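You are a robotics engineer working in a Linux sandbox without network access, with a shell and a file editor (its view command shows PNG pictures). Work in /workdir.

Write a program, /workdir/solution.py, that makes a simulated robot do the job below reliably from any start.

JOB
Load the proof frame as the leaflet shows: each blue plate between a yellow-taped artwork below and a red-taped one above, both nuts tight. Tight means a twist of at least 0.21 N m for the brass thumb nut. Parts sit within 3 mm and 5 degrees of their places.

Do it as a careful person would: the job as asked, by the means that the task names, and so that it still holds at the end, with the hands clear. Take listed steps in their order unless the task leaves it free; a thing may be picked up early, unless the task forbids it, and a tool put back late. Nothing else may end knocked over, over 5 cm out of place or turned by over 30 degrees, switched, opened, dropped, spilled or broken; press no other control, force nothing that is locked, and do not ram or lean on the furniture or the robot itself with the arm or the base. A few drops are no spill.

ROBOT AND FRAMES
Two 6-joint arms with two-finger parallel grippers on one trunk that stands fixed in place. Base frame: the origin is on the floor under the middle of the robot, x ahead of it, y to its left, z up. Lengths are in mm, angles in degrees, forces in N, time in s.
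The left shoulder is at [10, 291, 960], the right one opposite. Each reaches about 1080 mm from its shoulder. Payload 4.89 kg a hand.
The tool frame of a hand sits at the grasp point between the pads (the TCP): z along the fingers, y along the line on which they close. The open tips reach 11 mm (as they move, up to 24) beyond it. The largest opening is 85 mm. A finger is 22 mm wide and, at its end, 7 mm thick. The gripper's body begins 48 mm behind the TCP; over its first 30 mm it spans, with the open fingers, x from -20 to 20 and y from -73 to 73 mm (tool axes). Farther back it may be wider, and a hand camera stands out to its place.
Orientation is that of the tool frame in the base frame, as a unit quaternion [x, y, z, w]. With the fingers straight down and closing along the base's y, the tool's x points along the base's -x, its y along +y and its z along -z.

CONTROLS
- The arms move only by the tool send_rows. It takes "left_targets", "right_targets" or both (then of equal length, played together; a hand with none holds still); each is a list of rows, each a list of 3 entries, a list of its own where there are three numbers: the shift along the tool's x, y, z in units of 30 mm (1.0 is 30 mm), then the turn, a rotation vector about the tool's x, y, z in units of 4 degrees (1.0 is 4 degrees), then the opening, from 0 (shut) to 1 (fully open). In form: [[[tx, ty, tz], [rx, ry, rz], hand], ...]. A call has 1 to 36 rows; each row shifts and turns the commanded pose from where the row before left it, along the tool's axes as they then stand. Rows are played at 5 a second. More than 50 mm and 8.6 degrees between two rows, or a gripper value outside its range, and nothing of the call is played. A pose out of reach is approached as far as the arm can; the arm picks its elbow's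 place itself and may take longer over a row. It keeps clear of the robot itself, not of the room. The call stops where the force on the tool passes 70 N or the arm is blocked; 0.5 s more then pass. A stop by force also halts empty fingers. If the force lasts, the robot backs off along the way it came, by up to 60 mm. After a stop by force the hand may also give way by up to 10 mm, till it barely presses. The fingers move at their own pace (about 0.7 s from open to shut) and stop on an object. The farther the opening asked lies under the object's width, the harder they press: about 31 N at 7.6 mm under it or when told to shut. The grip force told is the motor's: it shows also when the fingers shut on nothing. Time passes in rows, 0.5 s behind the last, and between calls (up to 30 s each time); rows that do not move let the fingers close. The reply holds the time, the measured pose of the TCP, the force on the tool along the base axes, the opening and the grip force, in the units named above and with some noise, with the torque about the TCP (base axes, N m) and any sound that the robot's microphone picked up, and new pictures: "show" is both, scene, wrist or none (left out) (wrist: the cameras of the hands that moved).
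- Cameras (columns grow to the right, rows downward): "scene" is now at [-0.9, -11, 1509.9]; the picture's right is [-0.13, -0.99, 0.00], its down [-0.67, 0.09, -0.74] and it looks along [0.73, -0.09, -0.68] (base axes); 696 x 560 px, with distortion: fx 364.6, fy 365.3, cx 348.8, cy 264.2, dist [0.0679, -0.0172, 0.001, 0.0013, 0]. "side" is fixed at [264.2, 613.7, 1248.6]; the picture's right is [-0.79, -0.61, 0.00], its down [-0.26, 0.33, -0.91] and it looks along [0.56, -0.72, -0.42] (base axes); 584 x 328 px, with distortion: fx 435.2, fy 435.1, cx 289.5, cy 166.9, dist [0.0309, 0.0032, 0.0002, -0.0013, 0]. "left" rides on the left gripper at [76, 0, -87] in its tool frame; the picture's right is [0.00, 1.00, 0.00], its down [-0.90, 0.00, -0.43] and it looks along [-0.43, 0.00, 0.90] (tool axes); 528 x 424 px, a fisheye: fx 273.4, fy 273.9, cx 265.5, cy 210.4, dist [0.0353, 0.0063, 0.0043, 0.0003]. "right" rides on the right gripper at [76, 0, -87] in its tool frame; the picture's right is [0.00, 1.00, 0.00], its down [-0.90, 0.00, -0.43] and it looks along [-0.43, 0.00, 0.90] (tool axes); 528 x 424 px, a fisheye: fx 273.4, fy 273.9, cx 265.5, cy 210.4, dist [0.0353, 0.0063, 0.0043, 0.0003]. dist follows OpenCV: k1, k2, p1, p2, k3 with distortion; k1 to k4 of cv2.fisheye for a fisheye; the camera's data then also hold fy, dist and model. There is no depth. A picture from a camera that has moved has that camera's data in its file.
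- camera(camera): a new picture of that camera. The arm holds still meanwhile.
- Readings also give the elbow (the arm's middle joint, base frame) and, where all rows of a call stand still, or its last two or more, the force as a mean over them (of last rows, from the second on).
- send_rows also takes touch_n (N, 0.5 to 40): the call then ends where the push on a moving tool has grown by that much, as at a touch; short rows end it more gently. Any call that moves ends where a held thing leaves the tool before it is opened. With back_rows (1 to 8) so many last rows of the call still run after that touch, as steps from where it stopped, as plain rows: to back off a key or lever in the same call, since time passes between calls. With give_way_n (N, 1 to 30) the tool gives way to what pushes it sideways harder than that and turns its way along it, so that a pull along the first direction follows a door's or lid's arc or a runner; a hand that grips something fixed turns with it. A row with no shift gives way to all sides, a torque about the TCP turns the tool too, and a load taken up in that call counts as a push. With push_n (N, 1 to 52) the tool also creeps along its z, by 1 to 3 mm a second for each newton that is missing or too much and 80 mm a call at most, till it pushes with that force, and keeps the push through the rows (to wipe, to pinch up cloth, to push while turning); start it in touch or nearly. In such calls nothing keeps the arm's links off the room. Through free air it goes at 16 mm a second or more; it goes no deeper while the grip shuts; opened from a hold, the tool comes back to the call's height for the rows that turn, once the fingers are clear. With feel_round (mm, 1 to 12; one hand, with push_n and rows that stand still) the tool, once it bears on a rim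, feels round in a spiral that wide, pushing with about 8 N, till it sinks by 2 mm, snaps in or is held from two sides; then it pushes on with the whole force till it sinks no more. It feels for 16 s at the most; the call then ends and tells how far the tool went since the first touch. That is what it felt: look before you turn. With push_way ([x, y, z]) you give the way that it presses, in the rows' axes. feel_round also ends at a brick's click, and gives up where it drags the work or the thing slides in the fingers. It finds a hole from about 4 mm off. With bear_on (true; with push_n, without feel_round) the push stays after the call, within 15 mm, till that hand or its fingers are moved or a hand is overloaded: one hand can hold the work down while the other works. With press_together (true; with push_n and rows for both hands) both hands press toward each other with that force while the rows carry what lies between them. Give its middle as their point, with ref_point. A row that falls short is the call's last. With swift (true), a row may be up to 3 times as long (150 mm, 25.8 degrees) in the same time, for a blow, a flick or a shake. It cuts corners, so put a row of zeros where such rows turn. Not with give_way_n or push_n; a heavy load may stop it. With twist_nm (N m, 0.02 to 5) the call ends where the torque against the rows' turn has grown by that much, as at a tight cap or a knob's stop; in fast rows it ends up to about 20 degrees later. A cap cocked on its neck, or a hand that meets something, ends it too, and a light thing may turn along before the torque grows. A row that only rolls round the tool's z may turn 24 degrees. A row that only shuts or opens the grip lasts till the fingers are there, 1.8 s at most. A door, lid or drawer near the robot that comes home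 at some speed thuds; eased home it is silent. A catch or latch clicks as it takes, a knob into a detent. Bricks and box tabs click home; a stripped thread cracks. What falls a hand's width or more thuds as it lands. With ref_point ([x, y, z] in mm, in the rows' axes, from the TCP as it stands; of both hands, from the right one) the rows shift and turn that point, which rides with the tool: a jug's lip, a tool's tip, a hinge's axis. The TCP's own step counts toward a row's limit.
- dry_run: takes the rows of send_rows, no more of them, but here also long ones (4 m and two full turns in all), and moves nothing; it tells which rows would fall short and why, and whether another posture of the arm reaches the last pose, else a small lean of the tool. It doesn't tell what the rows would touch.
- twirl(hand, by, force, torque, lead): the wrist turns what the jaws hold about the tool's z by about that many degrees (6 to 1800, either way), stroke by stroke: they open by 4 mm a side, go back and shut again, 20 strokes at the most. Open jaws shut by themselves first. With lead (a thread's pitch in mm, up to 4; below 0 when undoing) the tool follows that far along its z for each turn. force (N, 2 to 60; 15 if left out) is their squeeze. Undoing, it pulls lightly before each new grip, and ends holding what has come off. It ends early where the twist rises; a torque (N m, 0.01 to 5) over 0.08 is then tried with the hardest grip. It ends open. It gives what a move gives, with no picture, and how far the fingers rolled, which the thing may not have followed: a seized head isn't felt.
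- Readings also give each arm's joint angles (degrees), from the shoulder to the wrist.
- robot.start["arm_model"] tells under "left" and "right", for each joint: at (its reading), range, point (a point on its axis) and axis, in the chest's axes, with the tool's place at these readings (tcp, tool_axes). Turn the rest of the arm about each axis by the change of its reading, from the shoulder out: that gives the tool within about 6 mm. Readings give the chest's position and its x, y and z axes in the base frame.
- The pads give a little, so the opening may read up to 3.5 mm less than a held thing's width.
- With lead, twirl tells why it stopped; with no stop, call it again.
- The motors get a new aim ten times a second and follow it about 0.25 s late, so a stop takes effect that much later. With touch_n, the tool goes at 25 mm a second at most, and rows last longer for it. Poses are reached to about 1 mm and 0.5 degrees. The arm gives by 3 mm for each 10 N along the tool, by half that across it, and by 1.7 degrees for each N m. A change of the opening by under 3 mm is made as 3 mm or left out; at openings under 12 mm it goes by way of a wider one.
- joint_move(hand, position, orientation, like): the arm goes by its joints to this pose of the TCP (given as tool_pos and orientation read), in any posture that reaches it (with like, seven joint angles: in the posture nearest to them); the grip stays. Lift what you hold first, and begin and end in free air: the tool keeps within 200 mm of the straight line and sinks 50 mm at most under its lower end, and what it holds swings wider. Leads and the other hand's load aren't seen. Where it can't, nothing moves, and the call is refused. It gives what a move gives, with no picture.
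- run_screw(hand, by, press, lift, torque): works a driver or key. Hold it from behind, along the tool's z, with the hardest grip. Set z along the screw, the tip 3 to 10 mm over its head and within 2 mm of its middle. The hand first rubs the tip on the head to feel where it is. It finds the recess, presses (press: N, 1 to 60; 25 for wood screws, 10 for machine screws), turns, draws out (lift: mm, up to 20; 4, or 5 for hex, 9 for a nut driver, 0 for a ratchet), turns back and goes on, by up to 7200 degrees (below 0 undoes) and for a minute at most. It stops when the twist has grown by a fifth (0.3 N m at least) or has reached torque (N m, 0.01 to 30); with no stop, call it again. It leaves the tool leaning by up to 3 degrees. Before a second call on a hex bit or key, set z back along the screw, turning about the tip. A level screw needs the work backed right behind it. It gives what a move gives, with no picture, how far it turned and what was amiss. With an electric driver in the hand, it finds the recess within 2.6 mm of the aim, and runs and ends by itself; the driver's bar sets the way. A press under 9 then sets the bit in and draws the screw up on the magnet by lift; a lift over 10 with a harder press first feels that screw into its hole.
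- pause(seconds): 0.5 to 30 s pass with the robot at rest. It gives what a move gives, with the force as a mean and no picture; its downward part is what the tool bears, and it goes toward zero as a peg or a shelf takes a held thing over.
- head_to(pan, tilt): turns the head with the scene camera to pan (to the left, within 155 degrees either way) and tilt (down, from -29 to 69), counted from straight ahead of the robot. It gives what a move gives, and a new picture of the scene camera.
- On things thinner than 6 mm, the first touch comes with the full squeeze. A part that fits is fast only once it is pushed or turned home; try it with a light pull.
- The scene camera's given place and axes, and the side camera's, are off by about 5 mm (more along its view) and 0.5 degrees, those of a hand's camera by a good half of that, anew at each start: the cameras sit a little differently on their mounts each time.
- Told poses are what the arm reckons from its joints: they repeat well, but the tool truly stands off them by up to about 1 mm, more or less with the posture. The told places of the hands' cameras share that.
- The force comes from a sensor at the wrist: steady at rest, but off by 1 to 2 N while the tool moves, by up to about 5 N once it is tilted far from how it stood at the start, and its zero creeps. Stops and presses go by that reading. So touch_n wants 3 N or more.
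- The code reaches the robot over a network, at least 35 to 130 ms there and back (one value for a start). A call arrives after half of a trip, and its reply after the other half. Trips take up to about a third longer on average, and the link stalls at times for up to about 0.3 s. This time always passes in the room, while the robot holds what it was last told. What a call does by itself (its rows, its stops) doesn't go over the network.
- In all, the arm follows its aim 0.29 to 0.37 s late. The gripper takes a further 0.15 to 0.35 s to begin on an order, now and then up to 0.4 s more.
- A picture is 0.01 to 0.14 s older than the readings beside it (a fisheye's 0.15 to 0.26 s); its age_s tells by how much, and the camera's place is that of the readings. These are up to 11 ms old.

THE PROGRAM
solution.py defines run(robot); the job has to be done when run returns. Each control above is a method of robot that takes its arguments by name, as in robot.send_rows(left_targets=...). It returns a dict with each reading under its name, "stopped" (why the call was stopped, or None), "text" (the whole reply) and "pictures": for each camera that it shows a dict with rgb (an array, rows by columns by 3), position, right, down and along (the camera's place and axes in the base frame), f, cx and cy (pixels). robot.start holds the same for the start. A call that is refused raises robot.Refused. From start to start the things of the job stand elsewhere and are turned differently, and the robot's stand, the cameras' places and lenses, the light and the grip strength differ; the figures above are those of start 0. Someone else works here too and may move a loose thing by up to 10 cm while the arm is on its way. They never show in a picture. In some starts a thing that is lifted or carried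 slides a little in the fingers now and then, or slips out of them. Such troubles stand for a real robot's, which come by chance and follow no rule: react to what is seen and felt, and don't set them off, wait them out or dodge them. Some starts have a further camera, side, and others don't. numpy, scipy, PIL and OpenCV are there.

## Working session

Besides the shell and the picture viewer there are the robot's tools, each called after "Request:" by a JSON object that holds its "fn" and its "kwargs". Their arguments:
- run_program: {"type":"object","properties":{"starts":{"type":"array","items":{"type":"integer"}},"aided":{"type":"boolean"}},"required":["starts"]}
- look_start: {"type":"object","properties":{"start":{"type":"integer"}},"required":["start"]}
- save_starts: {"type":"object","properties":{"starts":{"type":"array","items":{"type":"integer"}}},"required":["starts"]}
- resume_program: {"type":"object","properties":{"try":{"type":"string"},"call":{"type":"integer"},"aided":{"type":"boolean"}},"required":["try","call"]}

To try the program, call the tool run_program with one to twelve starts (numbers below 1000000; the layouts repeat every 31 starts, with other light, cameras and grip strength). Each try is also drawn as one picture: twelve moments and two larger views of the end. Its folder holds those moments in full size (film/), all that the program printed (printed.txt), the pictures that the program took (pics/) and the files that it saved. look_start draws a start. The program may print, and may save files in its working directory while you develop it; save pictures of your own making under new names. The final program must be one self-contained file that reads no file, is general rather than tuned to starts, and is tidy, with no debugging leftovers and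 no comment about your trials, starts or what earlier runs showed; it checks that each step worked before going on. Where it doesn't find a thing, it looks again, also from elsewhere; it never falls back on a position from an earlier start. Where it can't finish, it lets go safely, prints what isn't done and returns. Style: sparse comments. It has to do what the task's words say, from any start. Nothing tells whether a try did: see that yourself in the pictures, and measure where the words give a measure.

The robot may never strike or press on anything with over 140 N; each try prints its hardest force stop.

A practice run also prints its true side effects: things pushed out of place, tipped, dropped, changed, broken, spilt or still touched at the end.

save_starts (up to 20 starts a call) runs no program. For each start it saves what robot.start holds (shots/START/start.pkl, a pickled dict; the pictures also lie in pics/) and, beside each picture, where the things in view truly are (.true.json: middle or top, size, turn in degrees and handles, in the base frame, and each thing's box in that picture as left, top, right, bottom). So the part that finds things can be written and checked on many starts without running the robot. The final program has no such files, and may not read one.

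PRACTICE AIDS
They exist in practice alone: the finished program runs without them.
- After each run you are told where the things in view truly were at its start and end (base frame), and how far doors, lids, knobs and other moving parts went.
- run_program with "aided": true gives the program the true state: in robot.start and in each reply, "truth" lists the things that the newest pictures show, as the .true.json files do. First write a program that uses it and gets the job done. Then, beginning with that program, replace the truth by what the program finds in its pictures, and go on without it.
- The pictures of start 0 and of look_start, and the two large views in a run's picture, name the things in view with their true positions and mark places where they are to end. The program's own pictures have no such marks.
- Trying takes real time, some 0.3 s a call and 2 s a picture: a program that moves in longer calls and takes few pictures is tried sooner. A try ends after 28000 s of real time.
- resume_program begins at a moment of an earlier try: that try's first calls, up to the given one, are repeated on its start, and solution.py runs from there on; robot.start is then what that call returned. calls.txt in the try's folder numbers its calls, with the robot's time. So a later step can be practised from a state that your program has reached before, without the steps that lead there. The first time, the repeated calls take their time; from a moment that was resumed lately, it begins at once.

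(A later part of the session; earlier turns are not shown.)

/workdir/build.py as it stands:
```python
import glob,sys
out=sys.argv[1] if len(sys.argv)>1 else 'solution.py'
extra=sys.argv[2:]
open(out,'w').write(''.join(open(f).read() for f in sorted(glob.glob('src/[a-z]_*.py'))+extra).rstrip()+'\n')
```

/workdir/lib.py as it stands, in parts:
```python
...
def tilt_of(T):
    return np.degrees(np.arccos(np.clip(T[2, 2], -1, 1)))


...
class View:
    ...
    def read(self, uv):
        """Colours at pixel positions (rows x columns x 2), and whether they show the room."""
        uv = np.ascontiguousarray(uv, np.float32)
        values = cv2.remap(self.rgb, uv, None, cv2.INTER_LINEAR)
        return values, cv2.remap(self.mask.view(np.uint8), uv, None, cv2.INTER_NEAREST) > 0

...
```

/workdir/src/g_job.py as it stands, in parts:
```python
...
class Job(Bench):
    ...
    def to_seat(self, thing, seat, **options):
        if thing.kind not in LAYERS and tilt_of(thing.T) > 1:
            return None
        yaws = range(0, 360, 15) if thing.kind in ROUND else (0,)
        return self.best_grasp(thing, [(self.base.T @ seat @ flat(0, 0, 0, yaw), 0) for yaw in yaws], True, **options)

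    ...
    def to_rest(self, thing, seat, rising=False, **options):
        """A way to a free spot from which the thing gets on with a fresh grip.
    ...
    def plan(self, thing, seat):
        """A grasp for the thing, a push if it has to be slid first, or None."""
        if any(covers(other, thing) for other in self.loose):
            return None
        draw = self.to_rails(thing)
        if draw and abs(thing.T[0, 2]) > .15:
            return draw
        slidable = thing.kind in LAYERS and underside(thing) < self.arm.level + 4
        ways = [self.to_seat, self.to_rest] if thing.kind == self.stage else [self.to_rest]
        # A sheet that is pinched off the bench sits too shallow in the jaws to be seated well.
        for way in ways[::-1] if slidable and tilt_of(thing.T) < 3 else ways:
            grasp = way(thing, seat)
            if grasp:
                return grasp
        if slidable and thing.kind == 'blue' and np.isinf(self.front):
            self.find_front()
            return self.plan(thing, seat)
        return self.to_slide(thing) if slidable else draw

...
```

```bash
cd /workdir && cp -r src old/src_v12 && python - <<'E'
s=open('src/g_job.py').read()
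old='''        ways = [self.to_seat, self.to_rest] if thing.kind == self.stage else [self.to_rest]
        # A sheet that is pinched off the bench sits too shallow in the jaws to be seated well.
        for way in ways[::-1] if slidable and tilt_of(thing.T) < 3 else ways:
            grasp = way(thing, seat)
            if grasp:
                return grasp
'''
new='''        grasp = thing.kind == self.stage and self.to_seat(thing, seat)
        # A sheet that is pinched off the bench sits too shallow in the jaws to be seated well.
        if not grasp or slidable and tilt_of(thing.T) < 3:
            detour = self.to_rest(thing, seat)
            if detour and not (grasp and grasp.cost + 50 < detour.cost):
                return detour
        if grasp:
            return grasp
'''
assert old in s
open('src/g_job.py','w').write(s.replace(old,new))
E
cat src/d_arm.py; cat dbg.py; cat tmp/t_sl.py
```

```text
# ---------------------------------------------------------------- arms

class Trouble(Exception):
    """A step went wrong and may be tried again."""


def leaning(lean):
    """The turn that tips the wrist toward the horizontal vector lean by its length in degrees."""
    return turn([-lean[1], lean[0], 0])


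def hand_pose(p, yaw=0., lean=(0, 0)):
    """At yaw 0 the jaws close along y and the camera is on the robot's side."""
    return pose(p, leaning(lean) @ turn([0, 0, yaw]) @ DOWN)


def yaw_and_lean(T):
    back = -T[:3, 2]
    lean = back[:2] / (norm(back[:2]) + 1e-12) * np.degrees(np.arccos(np.clip(back[2], -1, 1)))
    return yaw_of(leaning(lean).T @ T[:3, :3] @ DOWN), lean


def wrist_of(T):
    return T[..., :3, 3] - 242 * T[..., :3, 2]


def spare_reach(hand, T, lift=0.):
    """How much farther the elbow could stretch at these tool poses."""
    d = wrist_of(T) + lift * UP - SHOULDER[hand]
    heading = np.arctan2(d[..., 1], d[..., 0]) + SIDE[hand] * np.arcsin(134 / np.maximum(norm(d[..., :2]), 135))
    ahead = np.stack([np.cos(heading), np.sin(heading), 0 * heading], -1)
    link = np.cross(np.cross(UP, ahead), T[..., :3, 2])
    link *= (np.sign((link * ahead).sum(-1)) / norm(link))[..., None]
    d = d - 100 * link
    return 812 - np.hypot((d * ahead).sum(-1), d[..., 2])


def grip_width(kind, hold):
    """The width between the jaws, which may also take a round part by its ends and a flat one by its faces."""
    _, width, height = SIZE[kind]
    if kind in ROUND:
        return height if abs(hold[2, 1]) > .7 else width
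    return np.abs(hold[1:3, 1]) @ (width, height)


def by_faces(kind, hold):
    return kind not in ROUND and abs(hold[2, 1]) > .7


class Arm:
    """One arm: its readings, its moves and what it holds."""

    def __init__(self, robot, hand):
        self.robot, self.hand = robot, hand
        self.update(robot.start)
        self.aim = self.T
        self.asked = min(self.opening, 85.)
        self.mount = inverse(self.T) @ camera_pose(robot.start['pictures'][hand])
        self.level = BENCH
        self.held = None
        self.hold = None

    def update(self, reply):
        def reading(name):
            return reply.get(f'{self.hand}_{name}')

        self.T = pose(reading('tool_pos'), Rotation.from_quat(reading('orientation')).as_matrix())
        self.opening = reading('opening')
        self.force, self.moment = np.array(reading('force'), float), np.array(reading('moment'), float)
        joints = reading('joint angles')
        self.roll = SIDE[self.hand] * (joints[6] - joints[0])
        self.stopped = reply.get('stopped')

    def command(self, name, **arguments):
        reply = getattr(self.robot, name)(**arguments)
        self.update(reply)
        self.aim = self.T
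        return reply

    def play(self, poses, openings=None, **options):
        """Sends the poses as rows. True if they ran to their end."""
        steps = list(zip(poses, [self.asked] * len(poses) if openings is None else openings))
        for first in range(0, len(steps), 36):
            rows, aim = [], self.aim
            for T, self.asked in steps[first:first + 36]:
                step = inverse(aim) @ T
                rows.append([list(step[:3, 3] / 30), list(turn_vector(step[:3, :3]) / 4), self.asked / 85])
                aim = T
            self.command('send_rows', **{self.hand + '_targets': rows}, **options)
            if self.stopped:
                return False
            if 'push_n' not in options:
                error = inverse(aim) @ self.T
                share = 1. if norm(error[:3, 3]) > 3 else .25
                self.aim = nudge(aim, share * np.r_[error[:3, 3], turn_vector(error[:3, :3])])
        return True

    def path(self, goals, step=40., angle=8.):
        """Poses through the goals that keep a held thing level and never roll the wrist through its back side."""
        upright = np.eye(4)
        if self.holds_flat():
            upright = pose(R=self.hold[:3, :3].T @ turn([0, 0, yaw_and_lean(self.hold)[0]]) @ DOWN)
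        start = self.aim[:3, 3]
        yaw0, lean0 = yaw_and_lean(self.aim @ upright)
        yaw0 = self.roll + wrap(yaw0 - self.roll)
        poses = []
        for goal in goals:
            yaw1, lean1 = yaw_and_lean(goal @ upright)
            if abs(wrap(yaw1 - yaw0)) < 20:
                yaw1 = yaw0 + wrap(yaw1 - yaw0)
            shift = goal[:3, 3] - start
            n = int(max(norm(shift) / step, (abs(yaw1 - yaw0) + norm(lean1 - lean0)) / angle)) + 1
            poses += [hand_pose(start + s * shift, yaw0 + s * (yaw1 - yaw0), lean0 + s * (lean1 - lean0)) @ upright.T
                      for s in np.arange(1, n + 1) / n]
            start, yaw0, lean0 = goal[:3, 3], yaw1, lean1
        return poses

    def move(self, *goals, step=40., rest=0, **options):
        """A move through free air."""
        if not self.play(self.path(goals, step) + [goals[-1]] * rest, **options):
            raise Trouble(f'the {self.hand} arm {self.stopped}')

    def feel(self, goal, force=4., step=3.):
        """A slow move that ends at a touch. True if it touched."""
        return not self.play(self.path([goal], step, 2.), touch_n=force)

    def grip(self, opening, rows=3):
        self.play([self.aim] * rows, [float(np.clip(opening, 0, 85))] * rows)

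    def press(self, force, rows=6, **options):
        """Pushes straight down."""
        self.play([self.aim] * rows, push_n=force, push_way=list(-self.aim[2, :3]), **options)

    def look(self):
        picture = self.robot.camera(camera=self.hand)['pictures'][self.hand]
        return View(picture, self.T, self.mount, self.opening)

    def grips(self, width):
        return abs(self.opening - width) < 4.5

    def keeps_hold(self):
        return bool(self.held) and self.grips(grip_width(self.held.kind, self.hold))

    def holds_flat(self):
        """Whether a flat part is held by its edges with its face up."""
        return bool(self.held) and self.held.kind not in ROUND and self.hold[2, 2] < -.3

    def carried(self):
        """The pose of the held thing."""
        return self.T @ inverse(self.hold)

    def points(self):
        """Points all over the hand and its load, in the tool frame."""
        if not self.held:
            return gripper_points(56)
        load = block_points(Thing(self.held.kind, inverse(self.hold)).blocks())
        return np.vstack([gripper_points(round(self.opening)), load])

    def lowest(self, T):
        return (self.points() @ T[2, :3]).min() + T[2, 3]


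import time as _time, traceback as _tb, pickle as _pk
np.set_printoptions(precision=1, suppress=True, linewidth=200)
_LOG = []
_N = {'calls': 0, 'pics': 0, 'clock': 0}
def log(*a):
    line = f"[{_N['calls']} p{_N['pics']} {_N['clock']:.0f}s] " + ' '.join(str(x) for x in a)
    open('log.txt', 'a').write(line + '\n')
def _p(T): return f"{T[:3,3]} y{yaw_of(T):.1f} t{tilt_of(T):.1f}"
def _t(T):
    y, l = yaw_and_lean(T); return f"{T[:3,3]} y{y:.0f} l{l}"
class _Robot:
    def __init__(s, r): s.r = r; s.start = r.start; s.Refused = r.Refused
    def __getattr__(s, name):
        def call(**kw):
            rep = getattr(s.r, name)(**kw); _N['calls'] += 1; _N['clock'] = rep.get('clock', _N['clock'])
            _N['pics'] += len(rep.get('pictures') or {})
            if rep.get('pictures'): _N['truth'] = rep.get('truth')
            opts = {k: v for k, v in kw.items() if 'targets' not in k and k != 'push_way'}
            if rep.get('stopped') or name == 'twirl':
                h = kw.get('hand') or ('left' if 'left_targets' in kw else 'right')
                log('   ', name, opts, rep[h + '_tool_pos'], 'F', rep[h + '_force'], 'op', rep[h + '_opening'], str(rep.get('stopped'))[:110], rep.get('fingers rolled', ''))
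            extra = [l for l in rep.get('text', '').split('\n') if any(w in l.lower() for w in ('sound', 'heard', 'thud', 'short', 'reach'))]
            if extra: log('    TEXT', extra)
            return rep
        return call
def _wrap(cls, name, after=None, before=None):
    f = getattr(cls, name)
    def g(self, *a, **k):
        if before: log(before(self, *a, **k))
        r = f(self, *a, **k)
        if after:
            s = after(self, r, *a, **k)
            if s: log(s)
        return r
    setattr(cls, name, g)
_refit = refit
_QUIET = [0]
def refit(views, kind, T, reaches=(8, 4, 2)):
    r = _refit(views, kind, T, reaches)
    if not _QUIET[0]:
        d = inverse(T) @ r[0]; log('  refit', kind, _p(r[0]), 'd', d[:3, 3], turn_vector(d[:3, :3]), round(r[1], 2))
    return r
_find = find
def find(view, kind, *a, **k):
    _QUIET[0] += 1; r = _find(view, kind, *a, **k); _QUIET[0] -= 1
    if r and (_N['calls'] > 45 or kind in ('base', 'lid', 'holder')): log('  find', kind, [f'{_p(T)} s{s:.2f}' for T, s in r])
    return r
_wrap(Bench, 'calibrate', lambda s, r: f'calibrated {s.arm.hand} {s.arm.mount[:3,3]} base {_p(s.base.T)}')
_wrap(Bench, 'survey', lambda s, r: 'survey ' + '; '.join(f'{t.kind} {_p(t.T)}' for t in s.fixtures + s.loose if t.kind != 'pin'))
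_wrap(Bench, 'check_base', lambda s, r, *v: f'  base {r} {_p(s.base.T)}')
_wrap(Bench, 'find_base', lambda s, r: f'  find_base {_p(s.base.T)}')
_wrap(Bench, 'sweep', None, lambda s, *a: f'SWEEP {a}')
_wrap(Job, 'plan', lambda s, g, t, seat: 'NO PLAN' if not g else f'PUSH{"-DRAG" * bool(g.presses)} {t.kind} {_p(t.T)} -> {g.hand} {_t(g.tools[0])} goal {_p(g.goal)}' if isinstance(g, Push) else f'plan {t.kind} {_p(t.T)} -> {g.hand} c{g.cost:.0f} {_t(g.tool)} o{g.opening:.0f} hold{g.hold[:3,3]} goal {_p(g.goal)} end {_t(g.goal @ g.hold)}')
_wrap(Bench, 'look_round', lambda s, r, t: f'  look_round {t.kind} {r} {middle_of(t)} axis {t.T[:3,2]*10}')
_wrap(Bench, 'count_pins', lambda s, r: f'  count_pins {len(s.known("pin"))}')
_locate = locate
def locate(*a):
    r = _locate(*a); log('  locate', a[1], _p(r[0]), round(r[1], 2)); return r
_likeliest = likeliest
def likeliest(*a):
    r = _likeliest(*a); log('  likeliest', a[1], [(g[0].round().tolist(), g[1].round(1).tolist()) for g in r]); return r
_wrap(Job, 'take', lambda s, r, t, seat: f'  took {t.kind} op {s.arm.opening} hold {s.arm.hold[:3,3]}')
_wrap(Job, 'set_aside', None, lambda s, *a: 'SET ASIDE')
_wrap(Job, 'recover', None, lambda s, *a: 'RECOVER')
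def _ins(s, r, seat, g):
    if not s.arm.held: return
    e = inverse(g.goal) @ s.arm.carried(); return f'  insert {r} err {e[:3,3]} {turn_vector(e[:3,:3])}'
_wrap(Job, 'insert', _ins)
_wrap(Job, 'lies_right', lambda s, r, t, seat: f'  lies_right {t.kind} {r} {(inverse(s.base.T @ seat) @ t.T)[:3,3]}')
_wrap(Job, 'wrench', lambda s, r, T, tw: f'  wrench {tw} {r} z {s.arm.T[2,3]:.1f}')
_wrap(Job, 'nut_gap', lambda s, r, seat: f'  nut gap {r:.1f}')
def _lk(s, v):
    with open('views.pkl', 'ab') as f: _pk.dump((_N['pics'], s.hand, s.T, s.mount, s.opening, s.held and s.held.kind, s.hold), f)
_wrap(Arm, 'look', _lk)
def _save(s, step, *a):
    th = lambda t: (t.kind, t.T)
    st = dict(call=_N['calls'], hand=s.arm.hand, arms={h: (a.mount, a.level, a.asked) for h, a in s.arms.items()}, base=s.base.T, fixtures=[th(t) for t in s.fixtures],
              loose=[th(t) for t in s.loose], seated=s.seated, tight=s.tight, wall=s.wall, front=s.front, looks=[(h, v.tool) for h, v in s.lookouts])
    with open('states.pkl', 'ab') as f: _pk.dump(st, f)
    return f'== {step.__name__} {a[0] if isinstance(a[0], str) else a[0][:3, 3]}'
_wrap(Job, 'attempt', None, _save)
def _restore(robot, folder, call):
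    with open(f'/workdir/{folder}/states.pkl', 'rb') as f:
        st = _pk.load(f)
        while st['call'] != call: st = _pk.load(f)
    robot.start['pictures'] = {h: robot.r.camera(camera=h)['pictures'][h] for h in HANDS}
    j = Job(robot); _N['calls'] = call + 2; _N['pics'] = 2
    for h, a in j.arms.items(): a.mount, a.level, a.asked = st['arms'][h]
    j.arm = j.arms[st['hand']]; j.base = Thing('base', st['base'])
    j.fixtures, j.loose = ([Thing(*t) for t in st[k]] for k in ('fixtures', 'loose'))
    j.holder = [t for t in j.fixtures if t.kind == 'holder'][0]
    j.seated, j.tight, j.wall, j.front = st['seated'], st['tight'], st['wall'], st['front']
    import types
    j.lookouts = [(h, types.SimpleNamespace(tool=T)) for h, T in st.get('looks', [])]
    j.last_seen = j.base.T[:3, 3]
    return j
_T = Trouble.__init__
def _ti(self, *a): log('TROUBLE', *a); _T(self, *a)
Trouble.__init__ = _ti
_run = run
def run(robot):
    t0 = _time.time()
    try: _run(_Robot(robot))
    except Exception: log(_tb.format_exc()); raise
    finally: log('end', round(_time.time() - t0), 'cpu', round(_time.process_time()))
_play = Arm.play
def _pl(s, poses, openings=None, **o):
    if s.opening is not None and not s.held and o.get('touch_n') in (5, 3) and not getattr(s, '_in', 0): s._f0 = s.force; s._in = 1
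    r = _play(s, poses, openings, **o)
    if o.get('touch_n') == 12 and s.held: log('  weight', s.held.kind, (getattr(s, '_f0', s.force) - s.force).round(2)[2]); s._in = 0
    return r
Arm.play = _pl
import sys; sys.path.insert(0,'.'); sys.path.insert(0,'tmp')
from cover import *
for k in map(int,sys.argv[1:]):
    for kind in ('yellow','red'):
        for i in range(2):
            j=world(k); stage(j,kind); j.front=-np.inf
            th=j.known(kind)[i]
            if th.T[2,3]>742: continue
            d=f'L{k} {kind} {th.T[:2,3]} y{yaw_of(th.T):.0f}'; t0=time.time(); costs=[]
            pl=j.plan
            def plan(*a):
                g=pl(*a)
                if isinstance(g,Grasp): costs.append(desc(g,th))
                return g
            j.plan=plan
            ok,out=run(j,th); print(ok,d,' '.join(out),costs[:1],f'{time.time()-t0:.0f}s',flush=True)
```

```bash
cd /workdir && cat src/f_bench.py
```

```text
# ---------------------------------------------------------------- getting round the bench

PARKED = {'left': hand_pose((450, 500, 1000)), 'right': hand_pose((340, -330, 860))}
CRUISE = 85.
COUNT = {'meter': 1, 'nut': 2, 'yellow': 2, 'blue': 2, 'red': 2}


def fallen(kind):
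    """The heights and rolls at which a flat part may lie after a fall."""
    rests = [(height, 0) for height in (8, 25, 42, 55)] + [(0, roll) for roll in (-55, -30, 30, 55)]
    return [] if kind in ROUND else rests + [(8, 180)] * (kind in ARTWORKS)


def best_find(finds, good, name):
    """The best pose that a series of looks finds. The series ends with the first good fit."""
    best, most = None, 0
    for found in finds:
        best, most = max([(best, most)] + found, key=lambda f: f[1])
        if most > good:
            break
    if best is None:
        raise Trouble(f'{name} is not in sight')
    return best


class Bench:
    """What stands on the bench, and how the arms move and look above it."""

    def __init__(self, robot):
        self.robot = robot
        self.arms = {hand: Arm(robot, hand) for hand in HANDS}
        self.arm = self.arms['right']
        self.base = self.holder = None
        self.fixtures, self.loose, self.seated, self.tight = [], [], [], []
        self.lookouts, self.tried, self.failed = [], [], []
        self.margin = MARGIN
        self.stage = self.wanted = self.last_seen = None
        self.wall = self.front = -np.inf

    def placed(self):
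        return [Thing(kind, self.base.T @ seat) for kind, seat in self.seated]

    def things(self):
        return [self.base] + self.fixtures + self.loose + self.placed()

    def in_hand(self):
        return [Thing(self.arm.held.kind, self.arm.carried())] if self.arm.held else []

    def hands(self):
        return sorted(HANDS, key=lambda hand: hand != self.arm.hand)

    def nearest_hand(self, p):
        return max(HANDS, key=lambda hand: spare_reach(hand, hand_pose(p)) + 60 * (hand == self.arm.hand))

    def within_reach(self, T):
        T = shifted(T, [0, max(0, self.wall - 3 - wrist_of(T)[1]), 0])
        while spare_reach(self.arm.hand, T) < 1:
            back = (SHOULDER[self.arm.hand] - wrist_of(T)) * [1, 1, 0]
            T = shifted(T, 2 * back / norm(back))
        return T

    def follow(self, *goals, **options):
        """Moves along a route, bent inward where it leaves the arm's reach."""
        step = 30. if self.arm.held else 45.
        self.arm.move(*map(self.within_reach, self.arm.path(goals, step - 4, 7.)), step=step, **options)

    def relief(self, *without):
        things = [thing for thing in self.things() if thing not in without and thing.kind not in without]
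        return Relief(things, self.arm.level, self.front, self.margin)

    def floor(self, kind):
        """What a fallen round part may rest on. It rolls under loose sheets."""
        things = [self.base] + [thing for thing in self.fixtures + self.placed() if thing.kind not in (kind, 'leaflet')]
        return Relief(things, self.arm.level)

    def at_height(self, T, height):
        """T with the lowest point of the hand and its load at this height above the bench."""
        return raised(T, self.arm.level + height - self.arm.lowest(T))

    def headroom(self, route):
        """How high to travel along a route: a load is carried no higher than it has to be."""
        if not self.arm.held:
            return CRUISE
        relief, points = self.relief(), self.arm.points()
        clearance = 26 if self.arm.held.kind == 'lid' else 14
        return min(CRUISE, clearance + max(relief.lift_to_clear(apply(self.at_height(T, 0), points))
                                           for T in self.arm.path(route, 12, 4)))

    def travel(self, goal, opening=None):
        """Up, across above everything on the way, and gently down to the goal."""
        arm, route = self.arm, [goal]
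        if arm.held and abs(yaw_and_lean(goal)[0] - yaw_and_lean(arm.aim)[0]) > 45:
            spot = goal[:3, 3] - (50, 0, 0)
            route = [pose(spot, arm.aim[:3, :3]), pose(spot, goal[:3, :3]), goal]
        elif arm.held and arm.held.kind in LAYERS and arm.aim[0, 3] > goal[0, 3] + 20:
            route = [pose((goal[0, 3], *arm.aim[1:3, 3]), arm.aim[:3, :3]), goal]
        if arm.held and not arm.holds_flat():
            route = arm.path(route, 1000, 19)
        height = self.headroom(route)
        start, *route = (max(T, self.at_height(T, height), key=lambda T: T[2, 3]) for T in [arm.aim] + route)
        if start[2, 3] > arm.aim[2, 3] + 2:
            self.follow(start)
        if opening is not None:
            arm.asked = opening
        if route[-1][2, 3] > goal[2, 3] + 2:
            self.follow(*route)
            self.follow(goal, rest=2, touch_n=6)
        else:
            self.follow(*route, rest=2)

    def use(self, hand):
        if hand != self.arm.hand:
            self.travel(PARKED[self.arm.hand], 85)
            self.arm = self.arms[hand]
            self.relevel()
        return self.arm

    def relevel(self):
        """Each arm reckons the bench's height a little differently."""
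        rise = self.arm.level - self.base.T[2, 3]
        for thing in [self.base] + self.fixtures + self.loose:
            thing.T = raised(thing.T, rise)

    def look_from(self, p, yaw=0., lean=(0, 0), most_lean=20):
        """A picture with the hand at p, leaning or staying short if that is too far."""
        back = (SHOULDER[self.arm.hand] - p)[:2]
        for extra in range(0, most_lean + 1, 5):
            T = hand_pose(p, yaw, lean + extra * back / norm(back))
            if spare_reach(self.arm.hand, T) > 3:
                break
        self.travel(T, None if self.arm.held else 85)
        return hide(self.arm.look(), self.in_hand())

    def sight_base(self):
        """The frame's base as the head camera sees it."""
        views = (View(self.robot.head_to(pan=pan, tilt=tilt)['pictures']['scene'])
                 for pan, tilt in ((-12, 42), (-30, 42), (8, 42), (-12, 30)))
        finds = (find(view, 'base', BENCH, (820, -100), (250, 500), 3, .35, 3.) for view in views)
        return Thing('base', best_find(finds, .55, 'the frame'))

    def calibrate(self):
        """Measures the hand camera's mount and the bench's height on the frame's base."""
        arm, side = self.arm, SIDE[self.arm.hand]
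        for attempt in range(3):
            shots = [((-25, 10, 190), 0, 0), ((-25, 170, 190), 0, 0), ((0, 95, 115), -90, 0), ((0, 95, 115), 0, -20),
                     ((0, 95, 115), 90, 0)]
            views = [self.look_from(self.base.T[:3, 3] + (x - 20 * attempt, y * side, z), yaw, (lean, 0))
                     for (x, y, z), yaw, lean in shots]
            for T, _ in find(views[0], 'base', BENCH, self.base.T[:2, 3], 40 + 50 * attempt, 2, .4, 3.)[:1]:
                mount, T, share = calibrate(views, arm.mount, T, OUTLINE['base'])
                if share > .7 - .1 * attempt:
                    arm.mount, arm.level = mount, T[2, 3]
                    self.relevel()
                    self.base.T = T
                    self.lookouts += [(arm.hand, view) for view in views[:2]]
                    return
        raise Trouble(f'the {arm.hand} camera does not make out the frame')

    def fit_base(self, views, T, reaches=(4, 2)):
        over = [Thing(kind, T @ seat) for kind, seat in self.seated] + self.in_hand() + self.known('lid')
        views = [hide(view, over) for view in views]
        return fit(views, T, OUTLINE['base'], (0, 1, 5), reaches, (1, 1, 1, .3, .3, .3), .12)

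    def check_base(self, views):
        """Keeps the pose of the base up to date. False if it does not show where it was."""
        T, share = self.fit_base(views, self.base.T)
        if share > .5:
            self.base.T = T
        return share > .5

    def base_in(self, view):
        """The poses at which a picture may show the base. Its long edges also fit a little way off."""
        last = self.base.T
        fits = [self.fit_base([view], last)]
        for T, _ in find(view, 'base', self.arm.level, last[:2, 3], 130, 4, .25, 3.):
            T = T @ flat(0, 0, 0, 180 * (T[:3, 0] @ last[:3, 0] < 0))
            fits += [self.fit_base([view], T @ pose((x, 0, 0)), (8, 4, 2)) for x in (-12, 0, 12)]
        return [(T, share) for T, share in fits if share > .5]

    def find_base(self):
        offsets = (-25, 0, 200), (-60, 80 * SIDE[self.arm.hand], 260), (-110, 0, 150)
        finds = (self.base_in(self.look_from(self.base.T[:3, 3] + offset)) for offset in offsets)
        self.base.T = best_find(finds, .75, 'the frame')

    def scan(self, view, lost=None):
        """Brings the list of loose parts up to date with a picture from high above. A lost one may lie in any way."""
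        centre = view.T[:2, 3] + 110 * view.T[:2, 2] / norm(view.T[:2, 2])
        for kind, count in (COUNT | {'lid': 1} if lost == 'lid' else COUNT).items():
            places = [thing.T for thing in self.placed() if thing.kind == kind]
            if len(places) == count:
                continue
            rests = [(0, 0)] if kind in ROUND else [(8, 0)] if kind != lost else fallen(kind)
            least = .74 if kind in LAYERS else .62
            highest = STUD_TOP + 5 if kind == lost else DECK + 14
            found = [T for T, _ in find(view, kind, self.arm.level, centre, (230, 300), 4, least, rests=rests)
                     if all(apart(T, place) > 25 for place in places) and share_in_view(view, kind, T) > .75
                     and -8 < underside(Thing(kind, T)) - self.arm.level < highest]
            for thing in self.known(kind):
                gone = share_in_view(view, kind, thing.T) == 1 and refit([view], kind, thing.T)[1] < .3
                if gone or any(apart(T, thing.T) < 25 or count == 1 for T in found):
                    self.loose.remove(thing)
            self.loose += [Thing(kind, T) for T in found[:count]]

    def known(self, kind):
        return [thing for thing in self.loose if thing.kind == kind]

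    def sockets(self):
        return [self.holder.T @ pose((x, 0, 0)) for x in SOCKETS]

    def in_holder(self, thing):
        return thing.kind == 'pin' and any(norm((T - thing.T)[:3, 3]) < 3 for T in self.sockets())

    def find_near_base(self, kind, height, offset, extent, good):
        """The pose of the lid or of the holder, at a height above the bench and about this offset from the base."""
        p = self.base.T[:3, 3]
        views = (hide(self.look_from(p + place), [self.base])
                 for place in ((0, 0, 190), (-60, 50, 230), (30, -40, 170), (-90, 90, 150)))
        finds = (find(view, kind, self.arm.level + height, p[:2] + offset, extent, 4, good - .2) for view in views)
        return best_find(finds, good, f'the {NAME[kind]}')

    def check_holder(self, view):
        """Keeps the poses of the holder and of the pins in it up to date."""
        T, share = refit([view], 'holder', self.holder.T)
        if share < .7:
            found = self.find_near_base('holder', 0, (0, 0), 260, .75)
            T = T if apart(T, found) < 2.5 else found
        for pin in [pin for pin in self.loose if self.in_holder(pin)]:
            pin.T = T @ inverse(self.holder.T) @ pin.T
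        self.holder.T = T

    def look_round(self, thing):
        """Measures a round part that may lie in any way. False if it is not there."""
        middle = middle_of(thing)
        above = np.r_[middle[:2], max(middle[2] + 60, self.arm.level + 78)]
        views = [self.look_from(above + offset, most_lean=30) for offset in ((20, -60, 0), (20, 60, 0), (65, 0, 0))]
        standing_pin = thing.kind == 'pin' and tilt_of(thing.T) < 1
        guesses = self.floor(thing.kind).guesses(thing.kind, middle[:2], 5 if standing_pin else 14)
        T, share = locate(views, thing.kind, guesses[guesses[:, 1, 2] == 1] if standing_pin else guesses)
        faint = share < (.25 if thing.kind != 'pin' else .02 if standing_pin else .07)
        if faint or self.is_mounted(Thing(thing.kind, T)):
            return False
        thing.T = T
        return True

    def is_mounted(self, thing):
        """Whether what looks like a loose round part is a seated one, or a stud that resembles a pin."""
        places = [other.T for other in self.placed() if other.kind == thing.kind]
        places += [self.base.T @ pose((x, 0, 0)) for x in STUDS if thing.kind == 'pin']
        return any(norm(middle_of(thing)[:2] - T[:2, 3]) < .8 * SIZE[thing.kind][1] for T in places)

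    def on_rails(self, views, T):
        """The lid's pose if it lies level on rails."""
        return fit(views, flat(*T[:2, 3], self.arm.level + RAIL_TOP, yaw_of(T)), OUTLINE['lid'])[0]

    def survey_middle(self):
        """Finds the lid on its stand and the holder of the pins."""
        view = self.look_from(self.base.T[:3, 3] + (0, 0, 190))
        self.scan(view)
        lid = self.on_rails([view], self.find_near_base('lid', RAIL_TOP, (120, 0), (90, 140), .72))
        self.holder = Thing('holder', self.find_near_base('holder', 0, (0, 0), 260, .75))
        stand = flat(*lid[:2, 3], self.arm.level, yaw_of(lid) + 180 * (lid[0, 1] < 0))
        self.fixtures += [self.holder, Thing('stand', stand)] + [Thing('leaflet', stand @ T) for T in LEAFLETS]
        self.loose += [Thing('lid', lid)] + [Thing('pin', T) for T in self.sockets()]
        self.wall = stand[1, 3] - 265

    def survey_side(self):
        """Finds the sheets and their rack on the side of the arm in use."""
        side, racks = SIDE[self.arm.hand], []
        for x, y, z in ((-70, 270, 250), (30, 300, 230), (-30, 220, 200)):
            view = self.look_from(self.base.T[:3, 3] + (x, y * side, z), most_lean=5)
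            self.lookouts.append((self.arm.hand, view))
            self.scan(view)
            sheets = [thing for thing in self.loose
                      if thing.kind in LAYERS and (thing.T - self.base.T)[1, 3] * side > 150]
            if sheets:
                centre = self.base.T[0, 3], np.median([thing.T[1, 3] for thing in sheets])
                opaque = [self.base] + self.known('blue')
                racks.append(find_rack(hide(view, opaque), self.arm.level, centre, 0))
            if len(sheets) >= 3 and len(racks) >= 2:
                break
        T, share = max(racks, key=lambda f: f[1], default=(None, 0))
        if share > .15:
            self.fixtures.append(Thing('rack', T))

    def find_front(self):
        """Measures where the bench's front edge is."""
        edge = line((0, 90, 0), (0, -90, 0), BRIGHT)
        for y in (-140, 0, 140):
            T = flat(self.holder.T[0, 3] - 80, self.holder.T[1, 3] + y, self.arm.level)
            view = self.look_from(T[:3, 3] + (130, 0, 150))
            T, share = fit([view], T, edge, (0,), (30, 12, 4, 2))
            if share > .8:
                self.front = T[0, 3]
                return
        raise Trouble("the bench's edge is not in sight")

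    def survey(self):
        for hand in HANDS:
            self.arm = self.arms[hand]
            self.travel(PARKED[hand], 85)
        self.base = self.sight_base()
        self.wall = self.base.T[1, 3] - 228
        self.calibrate()
        self.survey_middle()
        self.survey_side()
        self.use('left')
        self.calibrate()
        self.survey_side()

    def count_pins(self):
        """Looks which sockets of the holder have a pin."""
        self.use(self.nearest_hand(self.holder.T[:3, 3]))
        view = self.look_from(self.holder.T[:3, 3] + (10, 0, 130))
        self.check_holder(view)
        self.loose = [thing for thing in self.loose if not self.in_holder(thing)]
        self.loose += [Thing('pin', T) for T in self.sockets() if is_filled(view, raised(T, 12))]

    def pick_out(self, kind, pictures):
        """Looks for a tumbled round part in pairs of pictures from the survey and from now."""
        others = [thing for thing in self.things() if thing.kind in ROUND + ('leaflet',)]
        if kind == 'pin':
            others += [Thing('pin', T) for T in self.sockets()]
            sights = [(hide(view, others, 5), changes(before, view, self.arm.level)) for before, view in pictures]
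        else:
            sheets = [thing for thing in self.loose if thing.kind in LAYERS]
            views = [hide(view, others + sheets) for _, view in pictures]
            sights = [(view, tint(view, kind)) for view in views]
        guesses = self.floor(kind).guesses(kind, self.base.T[:2, 3] - (20, 0), (200, 440), 2.5)
        for thing in others:
            guesses = guesses[norm(guesses[:, 0, :2] - thing.T[:2, 3]) > 10]
        guesses = likeliest(sights, kind, guesses)
        for guess in sorted(guesses, key=lambda guess: sum(norm(guess[0] - p) < 12 for p in self.tried))[:3]:
            self.tried.append(guess[0])
            thing = Thing(kind, round_pose(kind, *guess))
            self.use(self.nearest_hand(guess[0] + 70 * UP))
            if self.look_round(thing):
                self.loose.append(thing)
                return

    def sweep(self, kind):
        """Looks for a part that has gone missing, from all the places of the survey."""
        count, pictures = len(self.known(kind)), []
        if kind == 'pin':
            self.count_pins()
        hands = self.hands()
        for hand, before in sorted(self.lookouts, key=lambda lookout: hands.index(lookout[0])):
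            if len(self.known(kind)) > count:
                return
            self.use(hand)
            self.travel(before.tool, 85)
            view = self.arm.look()
            pictures.append((before, view))
            self.scan(view, kind)
        if kind in ROUND and len(self.known(kind)) <= count:
            self.pick_out(kind, pictures)
        for x, side in itertools.product((50, -90), (1, -1)):
            if kind not in ROUND and len(self.known(kind)) <= count:
                p = self.base.T[:3, 3] + (x, 150 * side, 190)
                self.use(self.nearest_hand(p))
                self.scan(self.look_from(p, -90 * side), kind)
        if len(self.known(kind)) <= count:
            raise Trouble(f'a {NAME[kind]} is nowhere in sight')
```

```bash
cd /workdir && python build.py solution.py dbg.py && head -12 tmp/cover.py && timeout 500 python tmp/t_sl.py 30 28 4 2>&1 | tail -20
```

```text
import sys; sys.path.insert(0,'.'); sys.path.insert(0,'tmp')
from t_plan import *
np.set_printoptions(precision=0,suppress=True)
def free(j,thing):
    P=block_points(thing.blocks())
    if P[:,0].min()<j.front+5 or P[:,1].min()<j.wall-215 or P[:,0].max()>j.front+600: return False
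    r=Relief([t for t in j.things() if t is not thing and t.kind!='leaflet'],740,0,3)
    if r.tight[r.cells(np.vstack(top_points(thing)))].max()>740: return False
    return not ((P[:,0]>j.front+355)&(np.abs(P[:,1]-(j.wall+265))<220)).any()
def stage(j,kind):
    for k in SEATS:
        if k==kind: break
True L30 yellow [1004. -455.] y-85 drag[ 996. -468.] ['R53[y102 l-5,24 x-6 o70]'] 10s
True L28 yellow [1015. -506.] y-94 drag[ 980. -506.] relay ['R66[y102 l-1,4 x-59 o70]'] 14s
True L4 red [1005.  149.] y-105 drag[1005.  214.] relay ['L61[y104 l-7,29 x-8 o70]'] 16s
```

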